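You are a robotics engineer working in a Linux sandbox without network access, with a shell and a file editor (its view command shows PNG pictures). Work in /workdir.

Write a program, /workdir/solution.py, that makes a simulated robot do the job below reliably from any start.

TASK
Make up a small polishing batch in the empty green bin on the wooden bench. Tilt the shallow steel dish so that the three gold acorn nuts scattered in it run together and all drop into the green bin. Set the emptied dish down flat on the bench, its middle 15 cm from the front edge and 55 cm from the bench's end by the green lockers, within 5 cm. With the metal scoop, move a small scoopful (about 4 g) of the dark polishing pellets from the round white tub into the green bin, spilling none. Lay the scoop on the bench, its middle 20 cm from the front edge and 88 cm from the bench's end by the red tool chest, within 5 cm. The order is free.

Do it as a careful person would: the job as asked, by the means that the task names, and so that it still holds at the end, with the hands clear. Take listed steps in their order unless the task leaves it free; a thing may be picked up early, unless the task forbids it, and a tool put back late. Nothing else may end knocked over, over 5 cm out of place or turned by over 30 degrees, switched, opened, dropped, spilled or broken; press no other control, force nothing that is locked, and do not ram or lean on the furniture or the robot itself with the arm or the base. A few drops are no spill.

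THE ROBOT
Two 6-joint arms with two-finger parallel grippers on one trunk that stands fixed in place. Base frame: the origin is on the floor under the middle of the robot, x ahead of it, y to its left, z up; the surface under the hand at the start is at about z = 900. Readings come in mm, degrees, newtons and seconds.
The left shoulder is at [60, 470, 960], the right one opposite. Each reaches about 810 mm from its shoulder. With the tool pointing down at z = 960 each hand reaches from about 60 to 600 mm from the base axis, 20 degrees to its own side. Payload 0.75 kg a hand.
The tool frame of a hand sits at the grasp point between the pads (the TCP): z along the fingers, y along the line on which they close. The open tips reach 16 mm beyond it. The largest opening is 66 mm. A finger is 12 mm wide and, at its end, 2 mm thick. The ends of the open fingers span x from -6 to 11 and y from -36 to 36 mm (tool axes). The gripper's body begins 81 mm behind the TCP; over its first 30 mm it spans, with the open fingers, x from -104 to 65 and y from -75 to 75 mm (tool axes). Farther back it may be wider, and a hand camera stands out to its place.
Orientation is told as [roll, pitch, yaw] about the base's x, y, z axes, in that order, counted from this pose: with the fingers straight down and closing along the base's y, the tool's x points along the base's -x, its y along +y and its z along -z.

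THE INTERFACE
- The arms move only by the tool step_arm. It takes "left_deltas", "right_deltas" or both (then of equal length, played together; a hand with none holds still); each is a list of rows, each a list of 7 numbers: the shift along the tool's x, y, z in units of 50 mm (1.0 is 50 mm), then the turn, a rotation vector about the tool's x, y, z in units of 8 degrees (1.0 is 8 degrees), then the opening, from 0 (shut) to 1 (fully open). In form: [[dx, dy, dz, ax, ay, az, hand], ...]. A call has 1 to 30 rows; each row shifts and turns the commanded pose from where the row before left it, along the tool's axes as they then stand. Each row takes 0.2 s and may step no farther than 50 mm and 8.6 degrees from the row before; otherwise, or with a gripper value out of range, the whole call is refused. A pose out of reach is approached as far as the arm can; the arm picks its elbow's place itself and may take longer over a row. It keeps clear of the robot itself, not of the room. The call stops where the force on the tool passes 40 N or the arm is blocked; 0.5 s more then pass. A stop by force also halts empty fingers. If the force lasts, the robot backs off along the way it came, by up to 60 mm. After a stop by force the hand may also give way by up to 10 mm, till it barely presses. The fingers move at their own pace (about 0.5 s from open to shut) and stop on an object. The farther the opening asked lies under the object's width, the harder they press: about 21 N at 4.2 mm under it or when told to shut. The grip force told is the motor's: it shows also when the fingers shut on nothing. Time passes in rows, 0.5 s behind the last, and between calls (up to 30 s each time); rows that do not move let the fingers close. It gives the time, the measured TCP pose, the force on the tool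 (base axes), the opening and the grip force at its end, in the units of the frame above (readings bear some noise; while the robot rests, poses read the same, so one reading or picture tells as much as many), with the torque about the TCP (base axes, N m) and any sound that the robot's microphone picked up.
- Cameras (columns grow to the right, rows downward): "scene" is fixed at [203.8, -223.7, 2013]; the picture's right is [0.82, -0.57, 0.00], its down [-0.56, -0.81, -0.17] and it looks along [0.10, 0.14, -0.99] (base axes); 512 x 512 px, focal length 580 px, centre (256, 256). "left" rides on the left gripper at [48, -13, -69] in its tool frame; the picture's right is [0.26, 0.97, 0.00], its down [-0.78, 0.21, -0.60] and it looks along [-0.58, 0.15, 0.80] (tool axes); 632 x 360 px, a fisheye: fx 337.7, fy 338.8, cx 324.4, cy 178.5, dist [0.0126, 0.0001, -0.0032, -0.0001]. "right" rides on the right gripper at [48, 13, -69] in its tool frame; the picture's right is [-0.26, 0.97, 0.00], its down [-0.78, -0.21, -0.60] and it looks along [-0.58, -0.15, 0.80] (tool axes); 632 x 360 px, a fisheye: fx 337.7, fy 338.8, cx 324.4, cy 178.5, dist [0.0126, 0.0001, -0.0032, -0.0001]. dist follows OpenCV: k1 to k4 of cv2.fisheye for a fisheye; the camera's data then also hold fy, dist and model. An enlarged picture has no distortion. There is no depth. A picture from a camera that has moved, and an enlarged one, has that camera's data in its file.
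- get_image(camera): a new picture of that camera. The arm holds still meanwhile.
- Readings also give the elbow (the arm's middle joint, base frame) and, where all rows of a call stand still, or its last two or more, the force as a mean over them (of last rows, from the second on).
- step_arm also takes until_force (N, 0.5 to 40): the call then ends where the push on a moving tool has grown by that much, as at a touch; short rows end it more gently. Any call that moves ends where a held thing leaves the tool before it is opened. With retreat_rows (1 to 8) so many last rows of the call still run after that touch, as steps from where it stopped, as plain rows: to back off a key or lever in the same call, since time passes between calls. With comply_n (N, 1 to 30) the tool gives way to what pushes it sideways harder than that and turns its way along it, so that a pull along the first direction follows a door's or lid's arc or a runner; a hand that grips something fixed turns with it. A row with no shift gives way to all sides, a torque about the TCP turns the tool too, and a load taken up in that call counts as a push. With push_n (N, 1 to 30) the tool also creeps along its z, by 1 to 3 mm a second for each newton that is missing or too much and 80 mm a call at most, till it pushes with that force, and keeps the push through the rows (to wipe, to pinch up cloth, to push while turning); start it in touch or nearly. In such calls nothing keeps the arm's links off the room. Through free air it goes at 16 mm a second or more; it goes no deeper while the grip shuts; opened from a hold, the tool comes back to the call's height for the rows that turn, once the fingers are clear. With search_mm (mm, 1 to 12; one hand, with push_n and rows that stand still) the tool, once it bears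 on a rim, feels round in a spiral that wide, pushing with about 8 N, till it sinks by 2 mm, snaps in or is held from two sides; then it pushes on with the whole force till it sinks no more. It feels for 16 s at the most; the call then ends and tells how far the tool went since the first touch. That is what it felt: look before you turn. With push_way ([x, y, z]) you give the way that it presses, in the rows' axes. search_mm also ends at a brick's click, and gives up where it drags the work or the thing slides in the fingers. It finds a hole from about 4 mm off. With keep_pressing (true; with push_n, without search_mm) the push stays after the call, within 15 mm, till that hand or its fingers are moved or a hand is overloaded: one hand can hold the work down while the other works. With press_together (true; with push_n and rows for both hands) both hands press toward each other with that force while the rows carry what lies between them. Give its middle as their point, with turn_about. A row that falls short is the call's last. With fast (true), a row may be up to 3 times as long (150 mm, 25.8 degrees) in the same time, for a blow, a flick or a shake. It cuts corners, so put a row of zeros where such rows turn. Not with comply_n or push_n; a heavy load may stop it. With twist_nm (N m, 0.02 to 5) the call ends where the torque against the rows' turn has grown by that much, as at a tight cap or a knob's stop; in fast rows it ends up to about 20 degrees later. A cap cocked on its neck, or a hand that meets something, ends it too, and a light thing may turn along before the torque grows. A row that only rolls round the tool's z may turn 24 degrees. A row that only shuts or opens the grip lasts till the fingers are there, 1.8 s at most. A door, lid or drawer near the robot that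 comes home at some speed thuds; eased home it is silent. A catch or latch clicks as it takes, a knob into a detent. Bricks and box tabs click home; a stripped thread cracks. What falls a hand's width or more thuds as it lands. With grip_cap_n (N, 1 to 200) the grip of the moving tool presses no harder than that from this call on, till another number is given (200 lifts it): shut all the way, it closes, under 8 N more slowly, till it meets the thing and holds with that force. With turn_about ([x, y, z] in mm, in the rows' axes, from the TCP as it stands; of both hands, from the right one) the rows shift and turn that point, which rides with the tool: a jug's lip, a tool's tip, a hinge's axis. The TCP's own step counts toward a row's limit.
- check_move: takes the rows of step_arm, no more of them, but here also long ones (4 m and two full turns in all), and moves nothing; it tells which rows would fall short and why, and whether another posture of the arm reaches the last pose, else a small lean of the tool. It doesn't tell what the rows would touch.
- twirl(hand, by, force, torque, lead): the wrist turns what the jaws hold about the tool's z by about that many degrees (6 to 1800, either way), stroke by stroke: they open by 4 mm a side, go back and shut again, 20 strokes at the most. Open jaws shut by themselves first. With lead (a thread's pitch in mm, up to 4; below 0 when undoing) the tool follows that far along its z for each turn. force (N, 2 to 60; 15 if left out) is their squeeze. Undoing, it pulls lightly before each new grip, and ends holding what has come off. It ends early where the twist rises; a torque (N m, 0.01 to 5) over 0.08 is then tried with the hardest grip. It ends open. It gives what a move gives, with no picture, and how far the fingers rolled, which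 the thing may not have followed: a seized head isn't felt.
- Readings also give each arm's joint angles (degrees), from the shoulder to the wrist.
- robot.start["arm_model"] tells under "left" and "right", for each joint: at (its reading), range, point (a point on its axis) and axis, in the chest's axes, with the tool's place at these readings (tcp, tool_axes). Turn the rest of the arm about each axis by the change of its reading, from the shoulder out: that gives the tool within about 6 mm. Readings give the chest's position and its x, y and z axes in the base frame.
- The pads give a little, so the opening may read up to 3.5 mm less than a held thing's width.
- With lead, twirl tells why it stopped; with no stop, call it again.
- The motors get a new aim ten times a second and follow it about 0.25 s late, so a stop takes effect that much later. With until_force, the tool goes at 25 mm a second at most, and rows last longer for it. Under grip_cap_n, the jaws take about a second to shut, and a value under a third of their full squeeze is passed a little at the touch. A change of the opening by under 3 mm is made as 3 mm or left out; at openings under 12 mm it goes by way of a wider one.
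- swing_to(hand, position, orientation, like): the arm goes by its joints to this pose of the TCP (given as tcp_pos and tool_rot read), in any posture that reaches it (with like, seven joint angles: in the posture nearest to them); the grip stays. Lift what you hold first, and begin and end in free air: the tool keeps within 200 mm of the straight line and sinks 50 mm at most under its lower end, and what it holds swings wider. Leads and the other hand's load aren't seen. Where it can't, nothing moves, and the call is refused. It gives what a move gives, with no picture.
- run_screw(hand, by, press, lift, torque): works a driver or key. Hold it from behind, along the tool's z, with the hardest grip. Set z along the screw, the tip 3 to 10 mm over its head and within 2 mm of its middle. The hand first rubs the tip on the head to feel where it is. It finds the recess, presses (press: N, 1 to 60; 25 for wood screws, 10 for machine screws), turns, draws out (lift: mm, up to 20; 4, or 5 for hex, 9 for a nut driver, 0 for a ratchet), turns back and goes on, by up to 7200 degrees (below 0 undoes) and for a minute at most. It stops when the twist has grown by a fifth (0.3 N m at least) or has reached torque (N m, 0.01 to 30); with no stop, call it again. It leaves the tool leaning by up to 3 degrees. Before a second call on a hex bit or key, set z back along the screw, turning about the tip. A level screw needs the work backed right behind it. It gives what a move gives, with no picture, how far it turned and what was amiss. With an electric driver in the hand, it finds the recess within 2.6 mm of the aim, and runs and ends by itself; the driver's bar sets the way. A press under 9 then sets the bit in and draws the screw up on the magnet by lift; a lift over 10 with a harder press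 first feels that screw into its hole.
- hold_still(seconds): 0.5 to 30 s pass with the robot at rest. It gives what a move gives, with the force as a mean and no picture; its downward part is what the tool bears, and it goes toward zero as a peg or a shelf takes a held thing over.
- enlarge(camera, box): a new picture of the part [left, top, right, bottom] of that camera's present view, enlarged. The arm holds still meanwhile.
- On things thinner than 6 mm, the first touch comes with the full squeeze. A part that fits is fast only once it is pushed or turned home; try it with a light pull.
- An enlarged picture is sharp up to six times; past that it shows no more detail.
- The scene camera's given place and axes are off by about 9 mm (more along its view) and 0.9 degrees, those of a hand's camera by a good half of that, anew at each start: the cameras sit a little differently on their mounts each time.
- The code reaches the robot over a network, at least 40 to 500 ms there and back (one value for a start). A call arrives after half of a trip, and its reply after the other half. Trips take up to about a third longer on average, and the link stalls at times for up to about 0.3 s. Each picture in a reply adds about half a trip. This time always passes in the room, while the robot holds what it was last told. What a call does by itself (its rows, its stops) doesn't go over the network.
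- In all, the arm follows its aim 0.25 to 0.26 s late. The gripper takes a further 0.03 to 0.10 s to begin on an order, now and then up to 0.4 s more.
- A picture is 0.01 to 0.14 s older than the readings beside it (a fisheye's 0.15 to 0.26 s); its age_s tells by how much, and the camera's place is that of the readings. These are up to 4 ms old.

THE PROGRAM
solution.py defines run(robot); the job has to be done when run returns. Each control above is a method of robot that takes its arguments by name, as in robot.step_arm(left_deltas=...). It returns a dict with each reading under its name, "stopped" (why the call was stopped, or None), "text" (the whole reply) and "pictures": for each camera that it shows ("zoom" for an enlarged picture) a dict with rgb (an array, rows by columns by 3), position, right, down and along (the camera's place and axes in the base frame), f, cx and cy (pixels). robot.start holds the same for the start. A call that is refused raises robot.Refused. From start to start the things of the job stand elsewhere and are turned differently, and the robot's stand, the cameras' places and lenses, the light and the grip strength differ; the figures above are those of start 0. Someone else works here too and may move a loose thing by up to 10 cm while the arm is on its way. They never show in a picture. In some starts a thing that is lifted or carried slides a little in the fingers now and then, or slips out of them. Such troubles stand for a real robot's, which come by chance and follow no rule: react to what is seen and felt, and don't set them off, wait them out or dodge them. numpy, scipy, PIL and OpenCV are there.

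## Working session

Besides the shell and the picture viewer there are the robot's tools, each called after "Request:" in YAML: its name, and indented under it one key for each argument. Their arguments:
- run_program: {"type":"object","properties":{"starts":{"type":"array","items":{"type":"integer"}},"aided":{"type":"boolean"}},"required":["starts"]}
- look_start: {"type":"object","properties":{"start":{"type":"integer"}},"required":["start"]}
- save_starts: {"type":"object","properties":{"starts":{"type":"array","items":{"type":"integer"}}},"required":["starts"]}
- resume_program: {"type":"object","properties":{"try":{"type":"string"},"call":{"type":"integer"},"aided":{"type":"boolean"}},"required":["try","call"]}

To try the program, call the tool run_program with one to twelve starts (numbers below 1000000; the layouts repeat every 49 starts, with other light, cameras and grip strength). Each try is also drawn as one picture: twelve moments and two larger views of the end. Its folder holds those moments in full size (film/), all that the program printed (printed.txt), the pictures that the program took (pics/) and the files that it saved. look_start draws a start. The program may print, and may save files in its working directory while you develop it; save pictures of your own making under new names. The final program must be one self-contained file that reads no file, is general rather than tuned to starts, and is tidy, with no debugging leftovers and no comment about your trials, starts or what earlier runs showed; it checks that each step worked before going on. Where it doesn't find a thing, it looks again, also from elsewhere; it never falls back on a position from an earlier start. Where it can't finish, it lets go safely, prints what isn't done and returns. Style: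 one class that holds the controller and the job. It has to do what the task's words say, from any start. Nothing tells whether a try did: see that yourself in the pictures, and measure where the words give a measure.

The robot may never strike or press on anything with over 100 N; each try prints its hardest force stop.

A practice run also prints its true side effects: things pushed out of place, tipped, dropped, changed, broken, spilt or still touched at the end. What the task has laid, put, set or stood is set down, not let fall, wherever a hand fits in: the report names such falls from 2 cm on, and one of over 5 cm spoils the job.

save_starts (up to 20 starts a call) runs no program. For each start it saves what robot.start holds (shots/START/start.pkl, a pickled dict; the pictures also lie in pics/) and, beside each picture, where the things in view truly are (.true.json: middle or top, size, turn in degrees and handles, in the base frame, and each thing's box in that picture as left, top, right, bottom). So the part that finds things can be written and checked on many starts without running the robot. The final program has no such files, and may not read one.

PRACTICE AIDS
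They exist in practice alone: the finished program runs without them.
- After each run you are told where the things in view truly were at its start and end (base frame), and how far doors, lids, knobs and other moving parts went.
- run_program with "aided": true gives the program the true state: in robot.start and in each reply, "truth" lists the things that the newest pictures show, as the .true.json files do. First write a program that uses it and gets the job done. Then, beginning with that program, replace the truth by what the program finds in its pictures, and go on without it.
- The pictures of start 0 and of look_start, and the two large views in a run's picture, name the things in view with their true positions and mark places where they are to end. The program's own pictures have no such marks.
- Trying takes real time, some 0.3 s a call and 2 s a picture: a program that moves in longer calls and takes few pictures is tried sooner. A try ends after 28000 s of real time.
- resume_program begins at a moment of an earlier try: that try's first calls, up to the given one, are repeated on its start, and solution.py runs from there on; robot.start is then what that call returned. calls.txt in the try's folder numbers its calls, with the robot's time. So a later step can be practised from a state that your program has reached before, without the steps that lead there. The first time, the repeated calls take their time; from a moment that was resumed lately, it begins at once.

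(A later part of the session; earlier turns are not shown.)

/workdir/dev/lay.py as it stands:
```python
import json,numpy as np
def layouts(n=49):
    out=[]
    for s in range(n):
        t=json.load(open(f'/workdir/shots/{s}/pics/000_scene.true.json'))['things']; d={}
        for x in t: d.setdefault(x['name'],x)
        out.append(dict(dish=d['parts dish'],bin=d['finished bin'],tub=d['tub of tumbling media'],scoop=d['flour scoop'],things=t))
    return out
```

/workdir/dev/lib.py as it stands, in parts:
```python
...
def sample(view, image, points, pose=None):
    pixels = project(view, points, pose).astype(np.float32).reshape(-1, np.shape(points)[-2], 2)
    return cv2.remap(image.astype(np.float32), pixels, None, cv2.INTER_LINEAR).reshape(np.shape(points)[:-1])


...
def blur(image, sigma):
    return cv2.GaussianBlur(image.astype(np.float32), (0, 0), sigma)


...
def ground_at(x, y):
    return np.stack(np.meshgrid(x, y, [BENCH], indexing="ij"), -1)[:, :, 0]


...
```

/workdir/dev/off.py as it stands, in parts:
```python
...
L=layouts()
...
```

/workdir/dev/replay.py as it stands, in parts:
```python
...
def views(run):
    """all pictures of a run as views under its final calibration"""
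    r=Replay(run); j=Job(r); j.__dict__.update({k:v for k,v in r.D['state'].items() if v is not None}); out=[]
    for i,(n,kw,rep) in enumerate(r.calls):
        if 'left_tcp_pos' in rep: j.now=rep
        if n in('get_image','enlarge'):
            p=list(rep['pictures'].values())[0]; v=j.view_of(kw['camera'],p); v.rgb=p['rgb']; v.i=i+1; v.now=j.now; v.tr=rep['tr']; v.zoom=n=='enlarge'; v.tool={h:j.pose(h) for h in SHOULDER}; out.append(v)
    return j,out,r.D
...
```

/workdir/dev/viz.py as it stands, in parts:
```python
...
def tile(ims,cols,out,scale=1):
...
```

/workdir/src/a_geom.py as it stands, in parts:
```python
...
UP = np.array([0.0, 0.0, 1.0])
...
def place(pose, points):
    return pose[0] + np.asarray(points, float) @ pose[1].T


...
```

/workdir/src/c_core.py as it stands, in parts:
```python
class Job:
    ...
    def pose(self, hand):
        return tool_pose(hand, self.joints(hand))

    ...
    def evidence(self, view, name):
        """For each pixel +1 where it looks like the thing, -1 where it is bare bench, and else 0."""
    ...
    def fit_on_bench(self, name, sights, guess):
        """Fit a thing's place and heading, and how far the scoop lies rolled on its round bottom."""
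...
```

```bash
cd /workdir/src; cat c_pick.py harness.py x7.py x9.py
```

```text
    # ---- taking up and setting down

    def holds(self, hand):
        return self.now[hand + "_width"] > 1.0 and self.now[hand + "_grip_force"] > 5

    def merit(self, hand, name, grasp, way, *ignored, bend=1):
        """The smallest margin of the joints, the gripper and the held thing along the thing's way."""
        tool = [chain(pose, grasp) for pose in way]
        body = np.vstack(SHAPES[name])[::5]
        gaps = [self.clearance(np.vstack([place(pose, GRIPPER) for pose in tool]), name) - 8,
                self.clearance(np.vstack([place(pose, body) for pose in way]), name, *ignored)]
        return min(ease(hand, tool, bend), 2 * min(gaps))

    def take(self, hand, name, grasp, opening):
        """Grip a thing that still stands where it was seen; the grasp is the tool's pose in the thing's frame."""
        seen = self.things[name]
        self.jaws[hand] = opening
        self.travel(hand, chain(seen, shifted(grasp, 60 * UP)))
        now = self.find(name, [hand])
        if now is None or np.abs(place(now, SHAPES[name][0]) - place(seen, SHAPES[name][0]))[:, :2].max() > 9:
            return False
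        self.move(hand, chain(now, shifted(grasp, 28 * UP)))
        self.settle(hand, chain(now, shifted(grasp, 28 * UP)), 2.5)
        if self.move(hand, chain(now, grasp), step=8):
            self.settle(hand, chain(now, grasp))
            self.grip(hand, 0.0)
        self.held[name] = inverse(grasp)
        if self.holds(hand) and self.carry(hand, name, shifted(now, 15 * UP), step=8):
            del self.things[name]
            return self.refit(hand, name)
        self.release(hand, opening)
        return False

    def refit(self, hand, name):
        """Measure how the held thing sits between the fingers, in whose plane it may slide and turn."""
        tool, held = self.pose(hand), self.held[name]
        views = self.look(hand), self.look_at("scene", chain(tool, held)[0], 160)
        pose, *self.quality = fit_outline(name, [(view, self.evidence(view, name)) for view in views],
                                          lambda x: chain(tool, chain((x[:3], spin(x[3:])), held)),
                                          [3, 1, 3, 1, 6, 1], np.array([8, 1, 8, 1, 12, 1]))
        self.held[name] = chain(inverse(tool), pose)
        return True

    def release(self, hand, opening):
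        self.grip(hand, opening)
        pose = self.pose(hand)
        self.move(hand, shifted(pose, -6 * pose[1][:, 2]), shifted(pose, 60 * UP - 10 * pose[1][:, 2]), step=15)

    def tool_for(self, name, poses):
        return [chain(pose, inverse(self.held[name])) for pose in poses]

    def carry(self, hand, name, *poses, **options):
        """Take the held thing through poses; tells whether it got there in the hand."""
        way = between([chain(self.pose(hand), self.held[name]), *poses], options.get("step", 30) * 0.8,
                      options.get("swing", 6))
        return self.move(hand, *self.tool_for(name, way), **options) and self.holds(hand)

    def set_down(self, hand, name, pose, opening):
        """Lower the held thing from just above a pose till the bench bears it, and let go."""
        if self.carry(hand, name, shifted(pose, 14 * UP), step=15):
            self.carry(hand, name, shifted(pose, -1 * UP), step=5, until_force=10)
        self.release(hand, opening)
        self.things[name] = pose

    # ---- the scoop

    def dig_way(self, heading, stroke):
        middle = self.things["tub"][0]
        return [scoop_at(middle + rz(heading) @ [along, 0, height], heading, *tilt) for along, height, *tilt in stroke]

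    def plan_dig(self, grasp):
        stroke = [(-20, 100, 60), (-30, 6, 75), (30, 6, 75), (40, 10, 40), (30, 90, 40), (0, 60, 100)]
        return max((self.merit("right", "scoop", grasp, self.dig_way(heading, stroke), "tub"), heading)
                   for heading in range(-180, 180, 10))

    def take_scoop(self):
        for _ in range(6):
            scoop = self.search("scoop", "right")
            grasps = [scoop_grasp(side, 0, 90 * side) for side in self.sides]
            scores = [min(self.merit("right", "scoop", grasp, [shifted(scoop, 60 * UP), scoop]) + 10,
                          self.plan_dig(grasp)[0]) for grasp in grasps]
            self.plan = np.round(scores)
            if self.take("right", "scoop", grasps[np.argmax(scores)], SCOOP_OPENING):
                return
        raise RuntimeError("the scoop could not be taken up")

import pickle, time, traceback
np.set_printoptions(precision=1, suppress=True, linewidth=220)
NAMES={'tub':'tub of tumbling media','bin':'finished bin','dish':'parts dish','scoop':'flour scoop'}
class Tap:
    def __init__(s,r): s.r=r; s.start=r.start; s.Refused=r.Refused; s.calls=[]; s.tr={}; s.note(r.start)
    def note(s,rep):
        t=rep.get('truth') or []
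        if isinstance(t,dict): t=t['things']
        d={}
        for x in t: d.setdefault(x['name'],[]).append(x)
        s.tr.update(d); return {k:v for k,v in d.items() if k in NAMES.values() or 'nut' in k}
    def __getattr__(s,n):
        def f(**kw):
            rep=getattr(s.r,n)(**kw); t=s.note(rep)
            s.calls.append((n,kw if n!='step_arm' else {},{**{k:v for k,v in rep.items() if k not in('truth','text')},'tr':t}))
            if rep.get('stopped'): print('STOP',len(s.calls),rep['stopped'][:90])
            return rep
        return f
def T(j,name): return j.robot.tr[NAMES[name]][0]
def run(robot):
    j=Job(Tap(robot)); j.marks=[]
    try: experiment(j)
    except Exception: traceback.print_exc(limit=-3,file=__import__('sys').stdout)
    pickle.dump(dict(start={k:v for k,v in robot.start.items()},calls=j.robot.calls,marks=j.marks,state={k:getattr(j,k,None) for k in('zero','mount','wood','things','held','front','ends')}),open('log.pkl','wb'))
Job.sides=(-1,)
def vantage(j,hand,point,camera):
    mount=j.wide[hand].given; ray=mount[1]@rays(j.wide[hand],[324,85]); sight=(point-camera)/np.linalg.norm(point-camera)
    base=Rotation.align_vectors([sight],[ray])[0].as_matrix()
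    poses=[(camera-R@mount[0],R) for R in (spin(sight*a)@base for a in range(0,360,20))]
    return max(poses,key=lambda p:ease(hand,[p]))
def prepare(j):
    j.survey()
    for name in('tub','bin','dish','scoop'): j.find(name)
    j.map_clutter(); j.refit=lambda *a:True; j.take_scoop(); h='right'
    s=chain(j.pose(h),j.held['scoop']); j.home=s
    j.carry(h,'scoop',shifted(s,120*UP)); g=inverse(j.held['scoop'])
    m,hd=max((j.merit(h,'scoop',g,j.dig_way(a,[(-20,110,60),(-25,6,78),(20,6,78),(28,16,45),(10,110,65),(0,70,105)]),'tub'),a) for a in range(-180,180,10))
    j.find('tub'); j.find('bin')
    j.swing({h:joints_for(h,j.tool_for('scoop',j.dig_way(hd,[(0,120,55)]))[0])})
    return hd
def experiment(j):
    hd=prepare(j); h='right'; way=lambda *s:j.dig_way(hd,s); go=lambda *s,**k:j.carry(h,'scoop',*way(*s),**k); g=inverse(j.held['scoop'])
    def dig():
        go((-25,45,78)); j.settle(h,j.tool_for('scoop',way((-25,45,78)))[0],2); go((-25,6,78),step=8); go((20,6,78),step=8); go((26,8,55),(28,16,45),(10,60,45),step=8,swing=3); go((0,60,74),swing=2); go((0,105,65),swing=3)
    def mark(n,cam,p,r): j.marks.append((n,len(j.robot.calls)+1)); j.look_at(cam,p,r)
    b=j.things['bin'][0]; at=lambda a,z,p:scoop_at(b+rz(a)@[-5,0,z],a,p)
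    m,bh=max((j.merit(h,'scoop',g,[at(a,105,65),at(a,62,75),at(a,62,104)],'bin'),a) for a in range(-180,180,10)); print(hd,bh,round(m))
    dig()
    v=vantage(j,'left',b,b+rz(115)@[150,0,290]); j.swing({'left':joints_for('left',v)})
    j.carry(h,'scoop',at(bh,105,65),step=20,swing=4); j.carry(h,'scoop',at(bh,62,74),step=15,swing=3)
    for p in range(76,106,2):
        j.carry(h,'scoop',at(bh,62,p),swing=1); e=chain(j.pose(h),j.held['scoop']); mark('%.1f'%(90-np.degrees(np.arctan2(e[1][2,2],-e[1][2,0]))),'left',b,75)
    j.carry(h,'scoop',at(bh,105,65)); go((0,110,60)); dig()
    n=j.home[0]*[1,1,0]+[0,0,900]; at=lambda a,z,p:scoop_at(n+[0,0,z],a,p)
    m,bh=max((j.merit(h,'scoop',g,[at(a,105,65),at(a,40,75),at(a,40,100)]),a) for a in range(-180,180,10)); print(bh,round(m))
    j.carry(h,'scoop',at(bh,105,65),step=20,swing=4); j.carry(h,'scoop',at(bh,40,75),at(bh,40,101),step=15,swing=2); j.carry(h,'scoop',at(bh,130,65)); go((0,130,60))
    j.swing({'left':joints_for('left',vantage(j,'left',b,b+rz(115)@[30,0,270]))}); mark('top','left',b,75); j.park('left')
    mark('bench','scene',n,130)
Job.sides=(1,)
def prepare(j):
    j.survey()
    for name in('tub','bin','dish','scoop'): j.find(name)
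    j.map_clutter(); j.refit=lambda *a:True; h='right'
    for _ in range(4):
        j.take_scoop(); s=chain(j.pose(h),j.held['scoop']); j.look(h)
        if j.carry(h,'scoop',shifted(s,120*UP)): break
    g=inverse(j.held['scoop'])
    m,hd=max((j.merit(h,'scoop',g,j.dig_way(a,[(-20,110,50),(-25,6,78),(20,6,78),(28,16,45),(10,110,45),(0,70,105)]),'tub',bend=-1),a) for a in range(-180,180,10))
    j.bend_wrist(h,-1); print(hd,round(m),j.now['right_joint angles']); j.find('tub')
    j.swing({h:joints_for(h,j.tool_for('scoop',j.dig_way(hd,[(0,120,50)]))[0],-1)})
    return hd
def experiment(j):
    hd=prepare(j); h='right'; way=lambda *s:j.dig_way(hd,s); go=lambda *s,**k:j.carry(h,'scoop',*way(*s),**k)
    def dig(z,l):
        go((-l/2-5,45,78)); j.settle(h,j.tool_for('scoop',way((-l/2-5,45,78)))[0],2); go((-l/2-5,z,78),step=8); go((l/2-5,z,78),(l/2,z+3,60),(l/2+2,z+12,45),step=8,swing=3); go((10,70,45),(25,115,45))
        j.marks.append(('%d %d'%(z,l),len(j.robot.calls)+1)); j.look(h); go((0,105,45)); j.look(h)
        go((-15,65,75),(-15,65,104),(-15,65,80),swing=5)
    for z,l in((6,0),(6,10),(6,20),(6,30),(11,10),(11,20),(11,30),(16,20),(16,30),(16,45),(6,10),(6,20)):
        if j.holds(h): dig(z,l)
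```

```bash
cd /workdir/dev; ls; cat replay.py off.py mk.py r26.py; echo ------; cat e8.py; ls /workdir /workdir/runs 2>/dev/null | head -80
```

```text
base.py
cal.pkl
cams.pkl
dig.py
dv.py
e1.py
e2.py
e3.py
e4.py
e5.py
e6.py
e7.py
e8.py
e9.py
f1.py
f2.py
hands.png
lag.py
lay.py
lib.py
m.png
m2.png
m3.png
mk.py
mont.py
mot.py
off.py
p1.py
p2.py
p3.py
p4.py
p5.py
p6.py
pnp.py
r1.py
r10.py
r11.py
r12.py
r13.py
r14.py
r15.py
r16.py
r17.py
r18.py
r19.py
r2.py
r20.py
r21.py
r22.py
r23.py
r24.py
r25.py
r26.py
r3.py
r4.py
r5.py
r6.py
r7.py
r8.py
r9.py
replay.py
s1.py
s2.py
s3.py
s4.py
sheet0.png
sheet1.png
sheet2.png
sheet3.png
sheet4.png
tab.py
tab2.py
tab3.py
vis.py
viz.py
from lib import *
import pickle
np.set_printoptions(precision=1, suppress=True, linewidth=220)
from viz import tile
class Replay:
    class Refused(Exception): pass
    def __init__(s,run):
        s.D=pickle.load(open(f'/workdir/runs/{run}/log.pkl','rb')); s.start=s.D['start']; s.calls=s.D['calls']; s.i=0
    def __getattr__(s,n):
        def f(**kw):
            c=s.calls[s.i]; s.i+=1; assert c[0]==n,(c[0],n,s.i); return c[2]
        return f
def views(run):
    """all pictures of a run as views under its final calibration"""
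    r=Replay(run); j=Job(r); j.__dict__.update({k:v for k,v in r.D['state'].items() if v is not None}); out=[]
    for i,(n,kw,rep) in enumerate(r.calls):
        if 'left_tcp_pos' in rep: j.now=rep
        if n in('get_image','enlarge'):
            p=list(rep['pictures'].values())[0]; v=j.view_of(kw['camera'],p); v.rgb=p['rgb']; v.i=i+1; v.now=j.now; v.tr=rep['tr']; v.zoom=n=='enlarge'; v.tool={h:j.pose(h) for h in SHOULDER}; out.append(v)
    return j,out,r.D
def drawn(v,items,scale=1,parts=FACES):
    im=cv2.resize(v.rgb,None,fx=scale,fy=scale,interpolation=cv2.INTER_CUBIC)
    for name,pose in items:
        for u in contour(v,parts[name],pose,2.)[0]: cv2.circle(im,tuple(np.round((u+.5)*scale*8-4).astype(int)),7,(255,0,255),-1,cv2.LINE_AA,3)
    return im
from lib import *
import pickle, json
from lay import layouts
np.set_printoptions(precision=1, suppress=True, linewidth=220)
L=layouts()
class Still:
    class Refused(Exception): pass
    def __init__(s,n): s.start=pickle.load(open(f'/workdir/shots/{n}/start.pkl','rb'))
    def get_image(s,camera): return s.start
def job(n):
    j=Job(Still(n)); l=L[n]
    for k in('tub','bin','dish','scoop'):
        t=l[k]; yaw=t['yaw']
        if k=='bin': yaw+=90
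        if k=='scoop': yaw=bearing(np.array(t['centre'])-t['handles'][0])
        j.things[k]=(np.array([*t['centre'][:2],900.]),rz(yaw))
    j.front=round((l['dish']['centre'][0]-140)/50)*50+30. if False else None
    tops=[t for t in l['things'] if t['name']=='main bench top']
    if tops: top=tops[0]; j.front=top['top'][0]-400; j.ends=dict(left=top['top'][1]+1050,right=top['top'][1]-1050)
    else: j.front=l['dish']['centre'][0]-140; j.ends=dict(left=l['dish']['centre'][1]+650,right=l['dish']['centre'][1]-1450)
    j.map_clutter()
    # the arms stand in the start picture: keep only clutter at the back
    v,room=j.clutter; r,c=np.mgrid[:512,:512]; g=landing(v.pose,rays(v,np.dstack([c,r])))
    taken=(room==0)&(g[...,0]>j.front+245)
    j.clutter=v,cv2.distanceTransform(1-taken.astype(np.uint8),cv2.DIST_L2,3)*1113/v.focal[0]
    return j
from replay import *
import sys
ims=[]; cols=0
for run in sys.argv[2:]:
    j,V,D=views(run); by={v.i:v for v in V}; cols=max(cols,len(D['marks']))
    for name,i in D['marks']:
        im=by[i].rgb.copy(); cv2.putText(im,run[9:]+' '+name,(5,40),0,1.3,(255,255,0),2); ims.append(im)
tile(ims,min(cols,int(sys.argv[1])),'m.png',1900/min(cols,int(sys.argv[1]))/max(i.shape[1] for i in ims))
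from replay import *
ims=[]
for run,side in(('025_start0',1),('025_start9',1),('025_start7',1),('021_start39',-1),('021_start32',-1),('020_start14',1)):
    j,V,D=views(run); held=inverse(scoop_grasp(side,0,90*side)); j.things.pop('scoop',None)
    v=[v for v in V if v.camera=='right' and v.now['right_width']<5 and not v.zoom][0]; tool=v.tool['right']; ev=j.evidence(v,'scoop')
    out=[]
    def pose_of(x): return chain(tool,chain((np.array([x[0],0,x[1]]),ry(x[2])),held))
    pose,*q=fit_outline('scoop',[(v,ev)],pose_of,[3,3,6],np.array([10,10,15])); d=chain(chain(inverse(tool),pose),inverse(held))
    print(run,d[0],spin_of(d[1]),np.round(q,2),j.mount['right'])
    ims+=[drawn(v,[('scoop',chain(tool,held))],parts=SHAPES),drawn(v,[('scoop',pose)],parts=SHAPES),np.uint8(127+127*ev)]
tile(ims,3,'m.png',.9)
------
def run(robot):
    s=Mot(robot); h='left'
    dish=np.array(s.T('parts dish')['centre'],float); dish[2]=900; b=np.array(s.T('finished bin')['centre'],float)
    Rt=ry(-40)@DOWN; Gp=np.array([0,74,26.]); gam=-30; o=rz(gam)@[0,-1,0]; lip=np.array([-60,-75,25.]); ax=np.cross([0,0,1],o)
    def rep(tag):
        d=s.T('parts dish'); p,R=s.pose(h); D=R@Rt.T; c=p+D@([0,0,12]-Gp)
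        print(tag,'err',s.err[0],'dish-exp',d['centre']-c,'tilt',d.get('tilt'),round(np.degrees(np.arccos(D[2,2]))),'nuts',[(D.T@(np.array(n['centre'])-d['centre'])).round().astype(int).tolist() for n in s.tr['tarnished acorn nut']],'w',s.now[h+'_width'])
    s.jaw[h]=.5
    s.move(h,[(dish+Gp+[-20,0,70],Rt)],tag='hover'); print('hover',s.err)
    s.pic('left','hover'); s.zoom_at(dish+[0,-40,0],220,'hover')
    dish=np.array(s.T('parts dish')['centre'],float); dish[2]=900
    s.move(h,[(dish+Gp+[0,0,25],Rt),(dish+Gp,Rt)],step=15,tag='down'); print('down',s.err); s.settle(h,dish+Gp,Rt); print('settled',s.err)
    s.grip(h,0); rep('grip'); s.pic('left','grip')
    s.move(h,[(dish+Gp+[0,0,30],Rt)],step=10,tag='lift'); rep('lift'); s.pic('left','lift')
    s.move(h,[(dish+Gp+[0,0,80],Rt)],step=20,tag='lift')
    def at(th):
        d=-130-20*min(1,th/110); D=rz(d+90-gam)@turn(ax,th)
        return np.array([*b[:2],np.interp(th,[0,60,90],[1005,990,975])])-20*rz(d)[:,0]+D@(Gp-lip),D@Rt
    s.move(h,[at(0)],step=20,swing=4,tag='over'); rep('over')
    last=0
    for th in(30,60,80,90,100,110,120,130):
        s.move(h,[at(t) for t in np.linspace(last,th,4)[1:]],swing=3,tag='tilt'); last=th; rep('tilt %d'%th)
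        if th in(60,100): s.zoom_at(b,150,'tilt'); s.pic('left','tilt')
        if all(n['centre'][2]<950 for n in s.tr['tarnished acorn nut']): break
    s.pic('left','out')
    s.move(h,[at(t) for t in np.linspace(last,0,7)[1:]],tag='back'); rep('back')
    print('nuts',[n['centre']-b for n in s.tr['tarnished acorn nut']])
    g=dish+[10,100,0]
    s.move(h,[(g+Gp+[0,0,80],Rt),(g+Gp+[0,0,25],Rt)],tag='carry'); rep('carry')
    s.move(h,[(g+Gp+[0,0,-2],Rt)],step=8,tag='set'); rep('set')
    s.grip(h,.45); rep('open'); s.move(h,[(g+Gp+[0,0,50],Rt),(g+Gp+[-60,50,150],Rt)]); s.save()
/workdir:
__pycache__
dev
pics
runs
shots
solution.py
src
start0

/workdir/runs:
002_start1
005_start0
006_start0
007_start0
008_start0
009_start0
010_start0
011_start0
012_start0
013_start0
013_start14
013_start28
013_start46
014_start0
014_start14
014_start28
014_start46
015_start1
015_start11
015_start27
015_start39
016_start1
016_start14
016_start27
016_start32
016_start39
016_start47
017_start1
017_start32
017_start39
017_start47
018_start1
018_start14
018_start32
019_start14
019_start32
020_start14
020_start32
021_start32
021_start39
022_start0
022_start11
022_start13
023_start0
023_start7
023_start9
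024_start0
024_start24
024_start9
025_start0
025_start7
025_start9
```

View /workdir/start0/pics/000_scene.png

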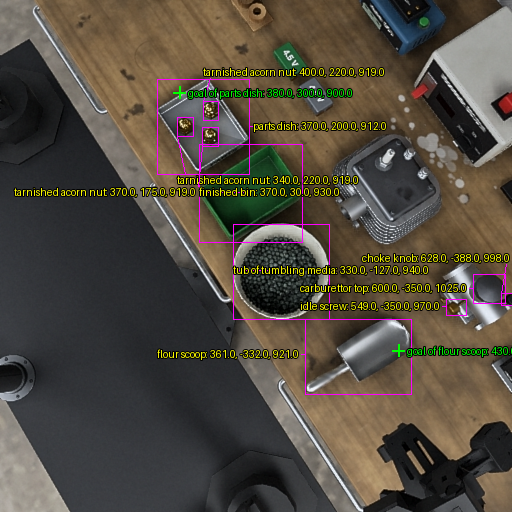

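```bash
cd /workdir/dev; cat viz.py; python3 mk.py 3 023_start0 >/dev/null 2>&1; python3 - <<'E'
from replay import *
ims=[]
for run in('023_start0','023_start9','023_start7'):
    j,V,D=views(run); by={v.i:v for v in V}
    for name,i in D['marks']:
        if name=='top': ims.append(by[i].rgb); print(by[i].rgb.shape,by[i].focal,by[i].pose[0], j.things['bin'][0])
tile(ims,3,'m.png',.6)
E
ls /workdir/runs/025_start0; cat /workdir/runs/025_start0/printed.txt; tail -5 /workdir/runs/025_start0/calls.txt
```

```text
import numpy as np, cv2, pickle
from scipy.spatial.transform import Rotation as Rot
np.set_printoptions(precision=1, suppress=True, linewidth=200)
def proj(c,P):
    d=np.asarray(P,float)-c['position']; x=d@c['right']; y=d@c['down']; z=d@c['along']
    if c.get('model')=='fisheye':
        r=np.hypot(x,y)+1e-9; t=np.arctan2(r,z); k=c['dist']; td=t*(1+k[0]*t**2+k[1]*t**4+k[2]*t**6+k[3]*t**8)
        return np.stack([c['cx']+c['f']*td*x/r,c['cy']+c['fy']*td*y/r],-1)
    z=np.maximum(z,1e-3)
    return np.stack([c['cx']+c['f']*x/z,c['cy']+c['f']*y/z],-1)
def rect(c,sx,sy,yaw,z,n=20):
    t=np.linspace(-.5,.5,n); o=np.ones(n)*.5
    p=np.concatenate([np.c_[t,-o],np.c_[o,t],np.c_[-t,o],np.c_[-o,-t]])*[sx,sy]; a=np.radians(yaw)
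    p=p@np.array([[np.cos(a),np.sin(a)],[-np.sin(a),np.cos(a)]])+np.array(c[:2]); return np.c_[p,np.full(len(p),z)]
def circ(c,r,z):
    t=np.linspace(0,2*np.pi,80); return np.c_[c[0]+r*np.cos(t),c[1]+r*np.sin(t),np.full(80,z)]
def draw(im,c,P,col):
    cv2.polylines(im,[np.round(np.clip(proj(c,P),-5000,5000)*8).astype(np.int32)],True,col,1,cv2.LINE_AA,3)
def overlay(c,things):
    im=c['rgb'].copy()
    for t in things:
        if t['name'] in('parts dish','finished bin'): draw(im,c,rect(t['centre'],*t['size'][:2],t['yaw'],t['foot_top_z'][1]),(255,0,255))
        if t['name']=='flour scoop': draw(im,c,rect(t['centre'],*t['size'][:2],t['yaw'],930),(255,0,255))
        if t['name'].startswith('tub'): draw(im,c,circ(t['centre'],84,980),(255,0,255))
    return im
def tile(ims,cols,out,scale=1):
    if scale!=1: ims=[cv2.resize(i,None,fx=scale,fy=scale,interpolation=cv2.INTER_AREA) for i in ims]
    h=max(i.shape[0] for i in ims); w=max(i.shape[1] for i in ims)
    M=np.zeros((h*((len(ims)+cols-1)//cols),w*cols,3),np.uint8)
    for k,i in enumerate(ims):
        if i.ndim==2: i=np.dstack([i]*3)
        M[h*(k//cols):h*(k//cols)+i.shape[0],w*(k%cols):w*(k%cols)+i.shape[1]]=i
    cv2.imwrite(out,M[...,::-1])
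(632, 632, 3) [583.5 583.5] [ 360.8   59.1 1187.7] [368.8  28.2 900. ]
(632, 632, 3) [577.4 577.4] [ 406.6   58.  1184.9] [424.2  30.7 900. ]
(632, 632, 3) [564.1 564.1] [ 409.8   66.7 1178.8] [422.7  31.6 900. ]
calls.txt
film
film.png
log.pkl
pics
printed.txt
solution.py
-160 18 [10.7, -35.3, 0.0, 115.3, 90.6, -23.4, -1.7]
160 276.3 s step_arm
161 276.5 s get_image
162 277.8 s step_arm
163 278.0 s get_image
164 282.4 s step_arm
```

View /workdir/dev/m.png

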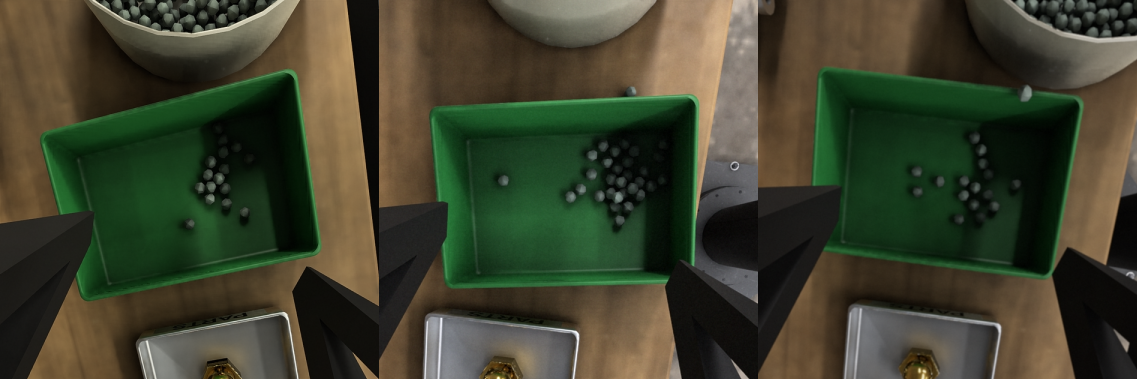

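```bash
cd /workdir/dev; cat > r27.py <<'E'
from replay import *
ims=[]
for run in('023_start0','023_start9','023_start7'):
    j,V,D=views(run); by={v.i:v for v in V}
    for name,i in D['marks']:
        if name=='top':
            v=by[i]; ev=j.evidence(v,'bin'); pose,*q=j.fit_on_bench('bin',[(v,ev)],j.things['bin']); print(q,pose[0]-j.things['bin'][0])
            g=ground_at(np.arange(-80,80,.5),np.arange(-55,55,.5))-893*UP; P=place(pose,g)
            rgb=np.dstack([sample(v,v.rgb[...,c],P) for c in range(3)]); t=[sample(v,v.tone[...,c],P) for c in range(3)]
            ims+=[np.uint8(np.clip(rgb*1.8,0,255)),np.uint8(np.clip(t[1]*255,0,255)),np.uint8(np.clip(200+t[2]*90,0,255))]
tile(ims,9,'m.png',.95)
E
python3 r27.py; python3 - <<'E'
import sys; sys.path.insert(0,'/workdir/dev')
from off import *
for k in('tub','bin','dish','scoop'):
    a=np.array([[*L[n][k]['centre'][:2],L[n][k].get('yaw',0)] for n in range(49)]); print(k,a.min(0),a.max(0),L[0][k].get('size'))
print([t for t in L[0]['things'] if 'nut' in t['name']][0])
E
```

```text
[np.float64(0.9230769230769231), np.float64(0.016483516483516484)] [ 1.1 -0.4  0. ]
[np.float64(0.6519337016574586), np.float64(0.0)] [-1.4  5.7  0. ]
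[np.float64(0.8440860215053764), np.float64(0.005376344086021506)] [ 1.8 -1.3  0. ]
tub [ 297. -210. -180.] [485. -77. 180.] [170.0, 166.0, 80.0]
bin [299. -39. -96.] [493. 103. 109.] [110.0, 160.0, 60.0]
dish [370. 150.   0.] [470. 250.   0.] [120.0, 150.0, 25.0]
scoop [ 304. -502. -174.] [ 573. -280.  179.] [219.0, 75.0, 41.0]
{'name': 'tarnished acorn nut', 'centre': [340.0, 220.0, 919.0], 'size': [34.0, 29.0, 31.0], 'yaw': 0.0, 'tilt': 0, 'foot_top_z': [904.0, 935.0], 'box': [177, 117, 193, 136]}
```

View /workdir/dev/m.png

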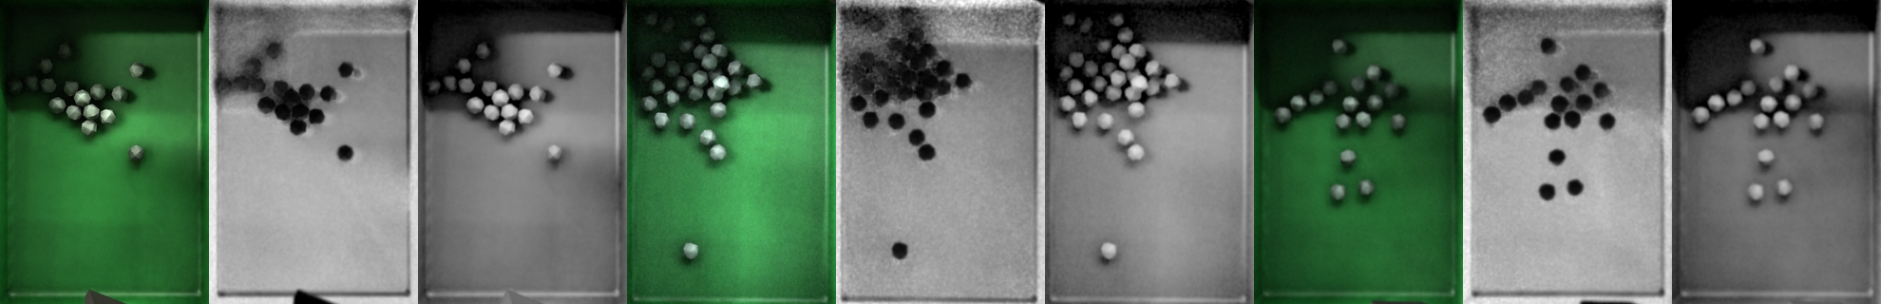

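```bash
cd /workdir/dev; cat > r27.py <<'E'
from replay import *
ims=[]
def discs(cover, radius, least):
    cover, found = cover.astype(np.float32), []
    kernel = cv2.getStructuringElement(cv2.MORPH_ELLIPSE, (2 * radius - 1,) * 2).astype(np.float32)
    while True:
        score = cv2.filter2D(cover, -1, kernel / kernel.sum(), borderType=cv2.BORDER_CONSTANT)
        _, best, _, cell = cv2.minMaxLoc(score)
        if best < least: return found
        found.append(cell[::-1]); cv2.circle(cover, cell, radius + 2, 0, -1)
for run in('023_start0','023_start9','023_start7'):
    j,V,D=views(run); by={v.i:v for v in V}
    for name,i in D['marks']:
        if name=='top':
            v=by[i]; ev=j.evidence(v,'bin'); pose,*q=j.fit_on_bench('bin',[(v,ev)],j.things['bin'])
            g=ground_at(np.arange(-77,77,.5),np.arange(-52,52,.5))-893*UP; P=place(pose,g)
            rgb=np.dstack([sample(v,blur(v.rgb[...,c],1.2),P) for c in range(3)])
            G=rgb[...,1]; O=(rgb[...,0]+rgb[...,2])/2
            print([(int(a),round(float(np.median(O[abs(G-a)<2])),1)) for a in np.percentile(G,[1,5,10,20,40,60,90])])
            m=np.ones(G.shape,bool)
            for _ in range(4):
                k=np.polyfit(G[m],O[m],1); f=(O-np.polyval(k,G))/(G+4); m=f<0.08
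            print(k*100)
            c=np.clip((f-.08)/.15,0,1); d=discs(c*np.clip(blur(f,3)+.7,0,1.2),8,.35); print(len(d))
            im=np.uint8(np.clip(rgb*1.8,0,255))
            for p in d: cv2.circle(im,p[::-1],2,(255,0,255),-1)
            ims+=[im,np.uint8(np.clip(f*400+40,0,255)),np.uint8(c*255)]
tile(ims,9,'m.png',1)
E
python3 r27.py
```

```text
[(6, 2.6), (9, 3.9), (12, 4.9), (25, 11.1), (48, 20.2), (55, 22.4), (71, 29.1)]
[  44.2 -138. ]
18
[(5, 3.5), (9, 5.1), (13, 6.3), (26, 15.6), (58, 28.1), (71, 34.9), (92, 44.6)]
[  51.5 -172.5]
37
[(6, 2.6), (9, 3.8), (12, 5.0), (18, 7.5), (40, 17.0), (48, 20.7), (56, 23.5)]
[ 42.7 -51.6]
19
```

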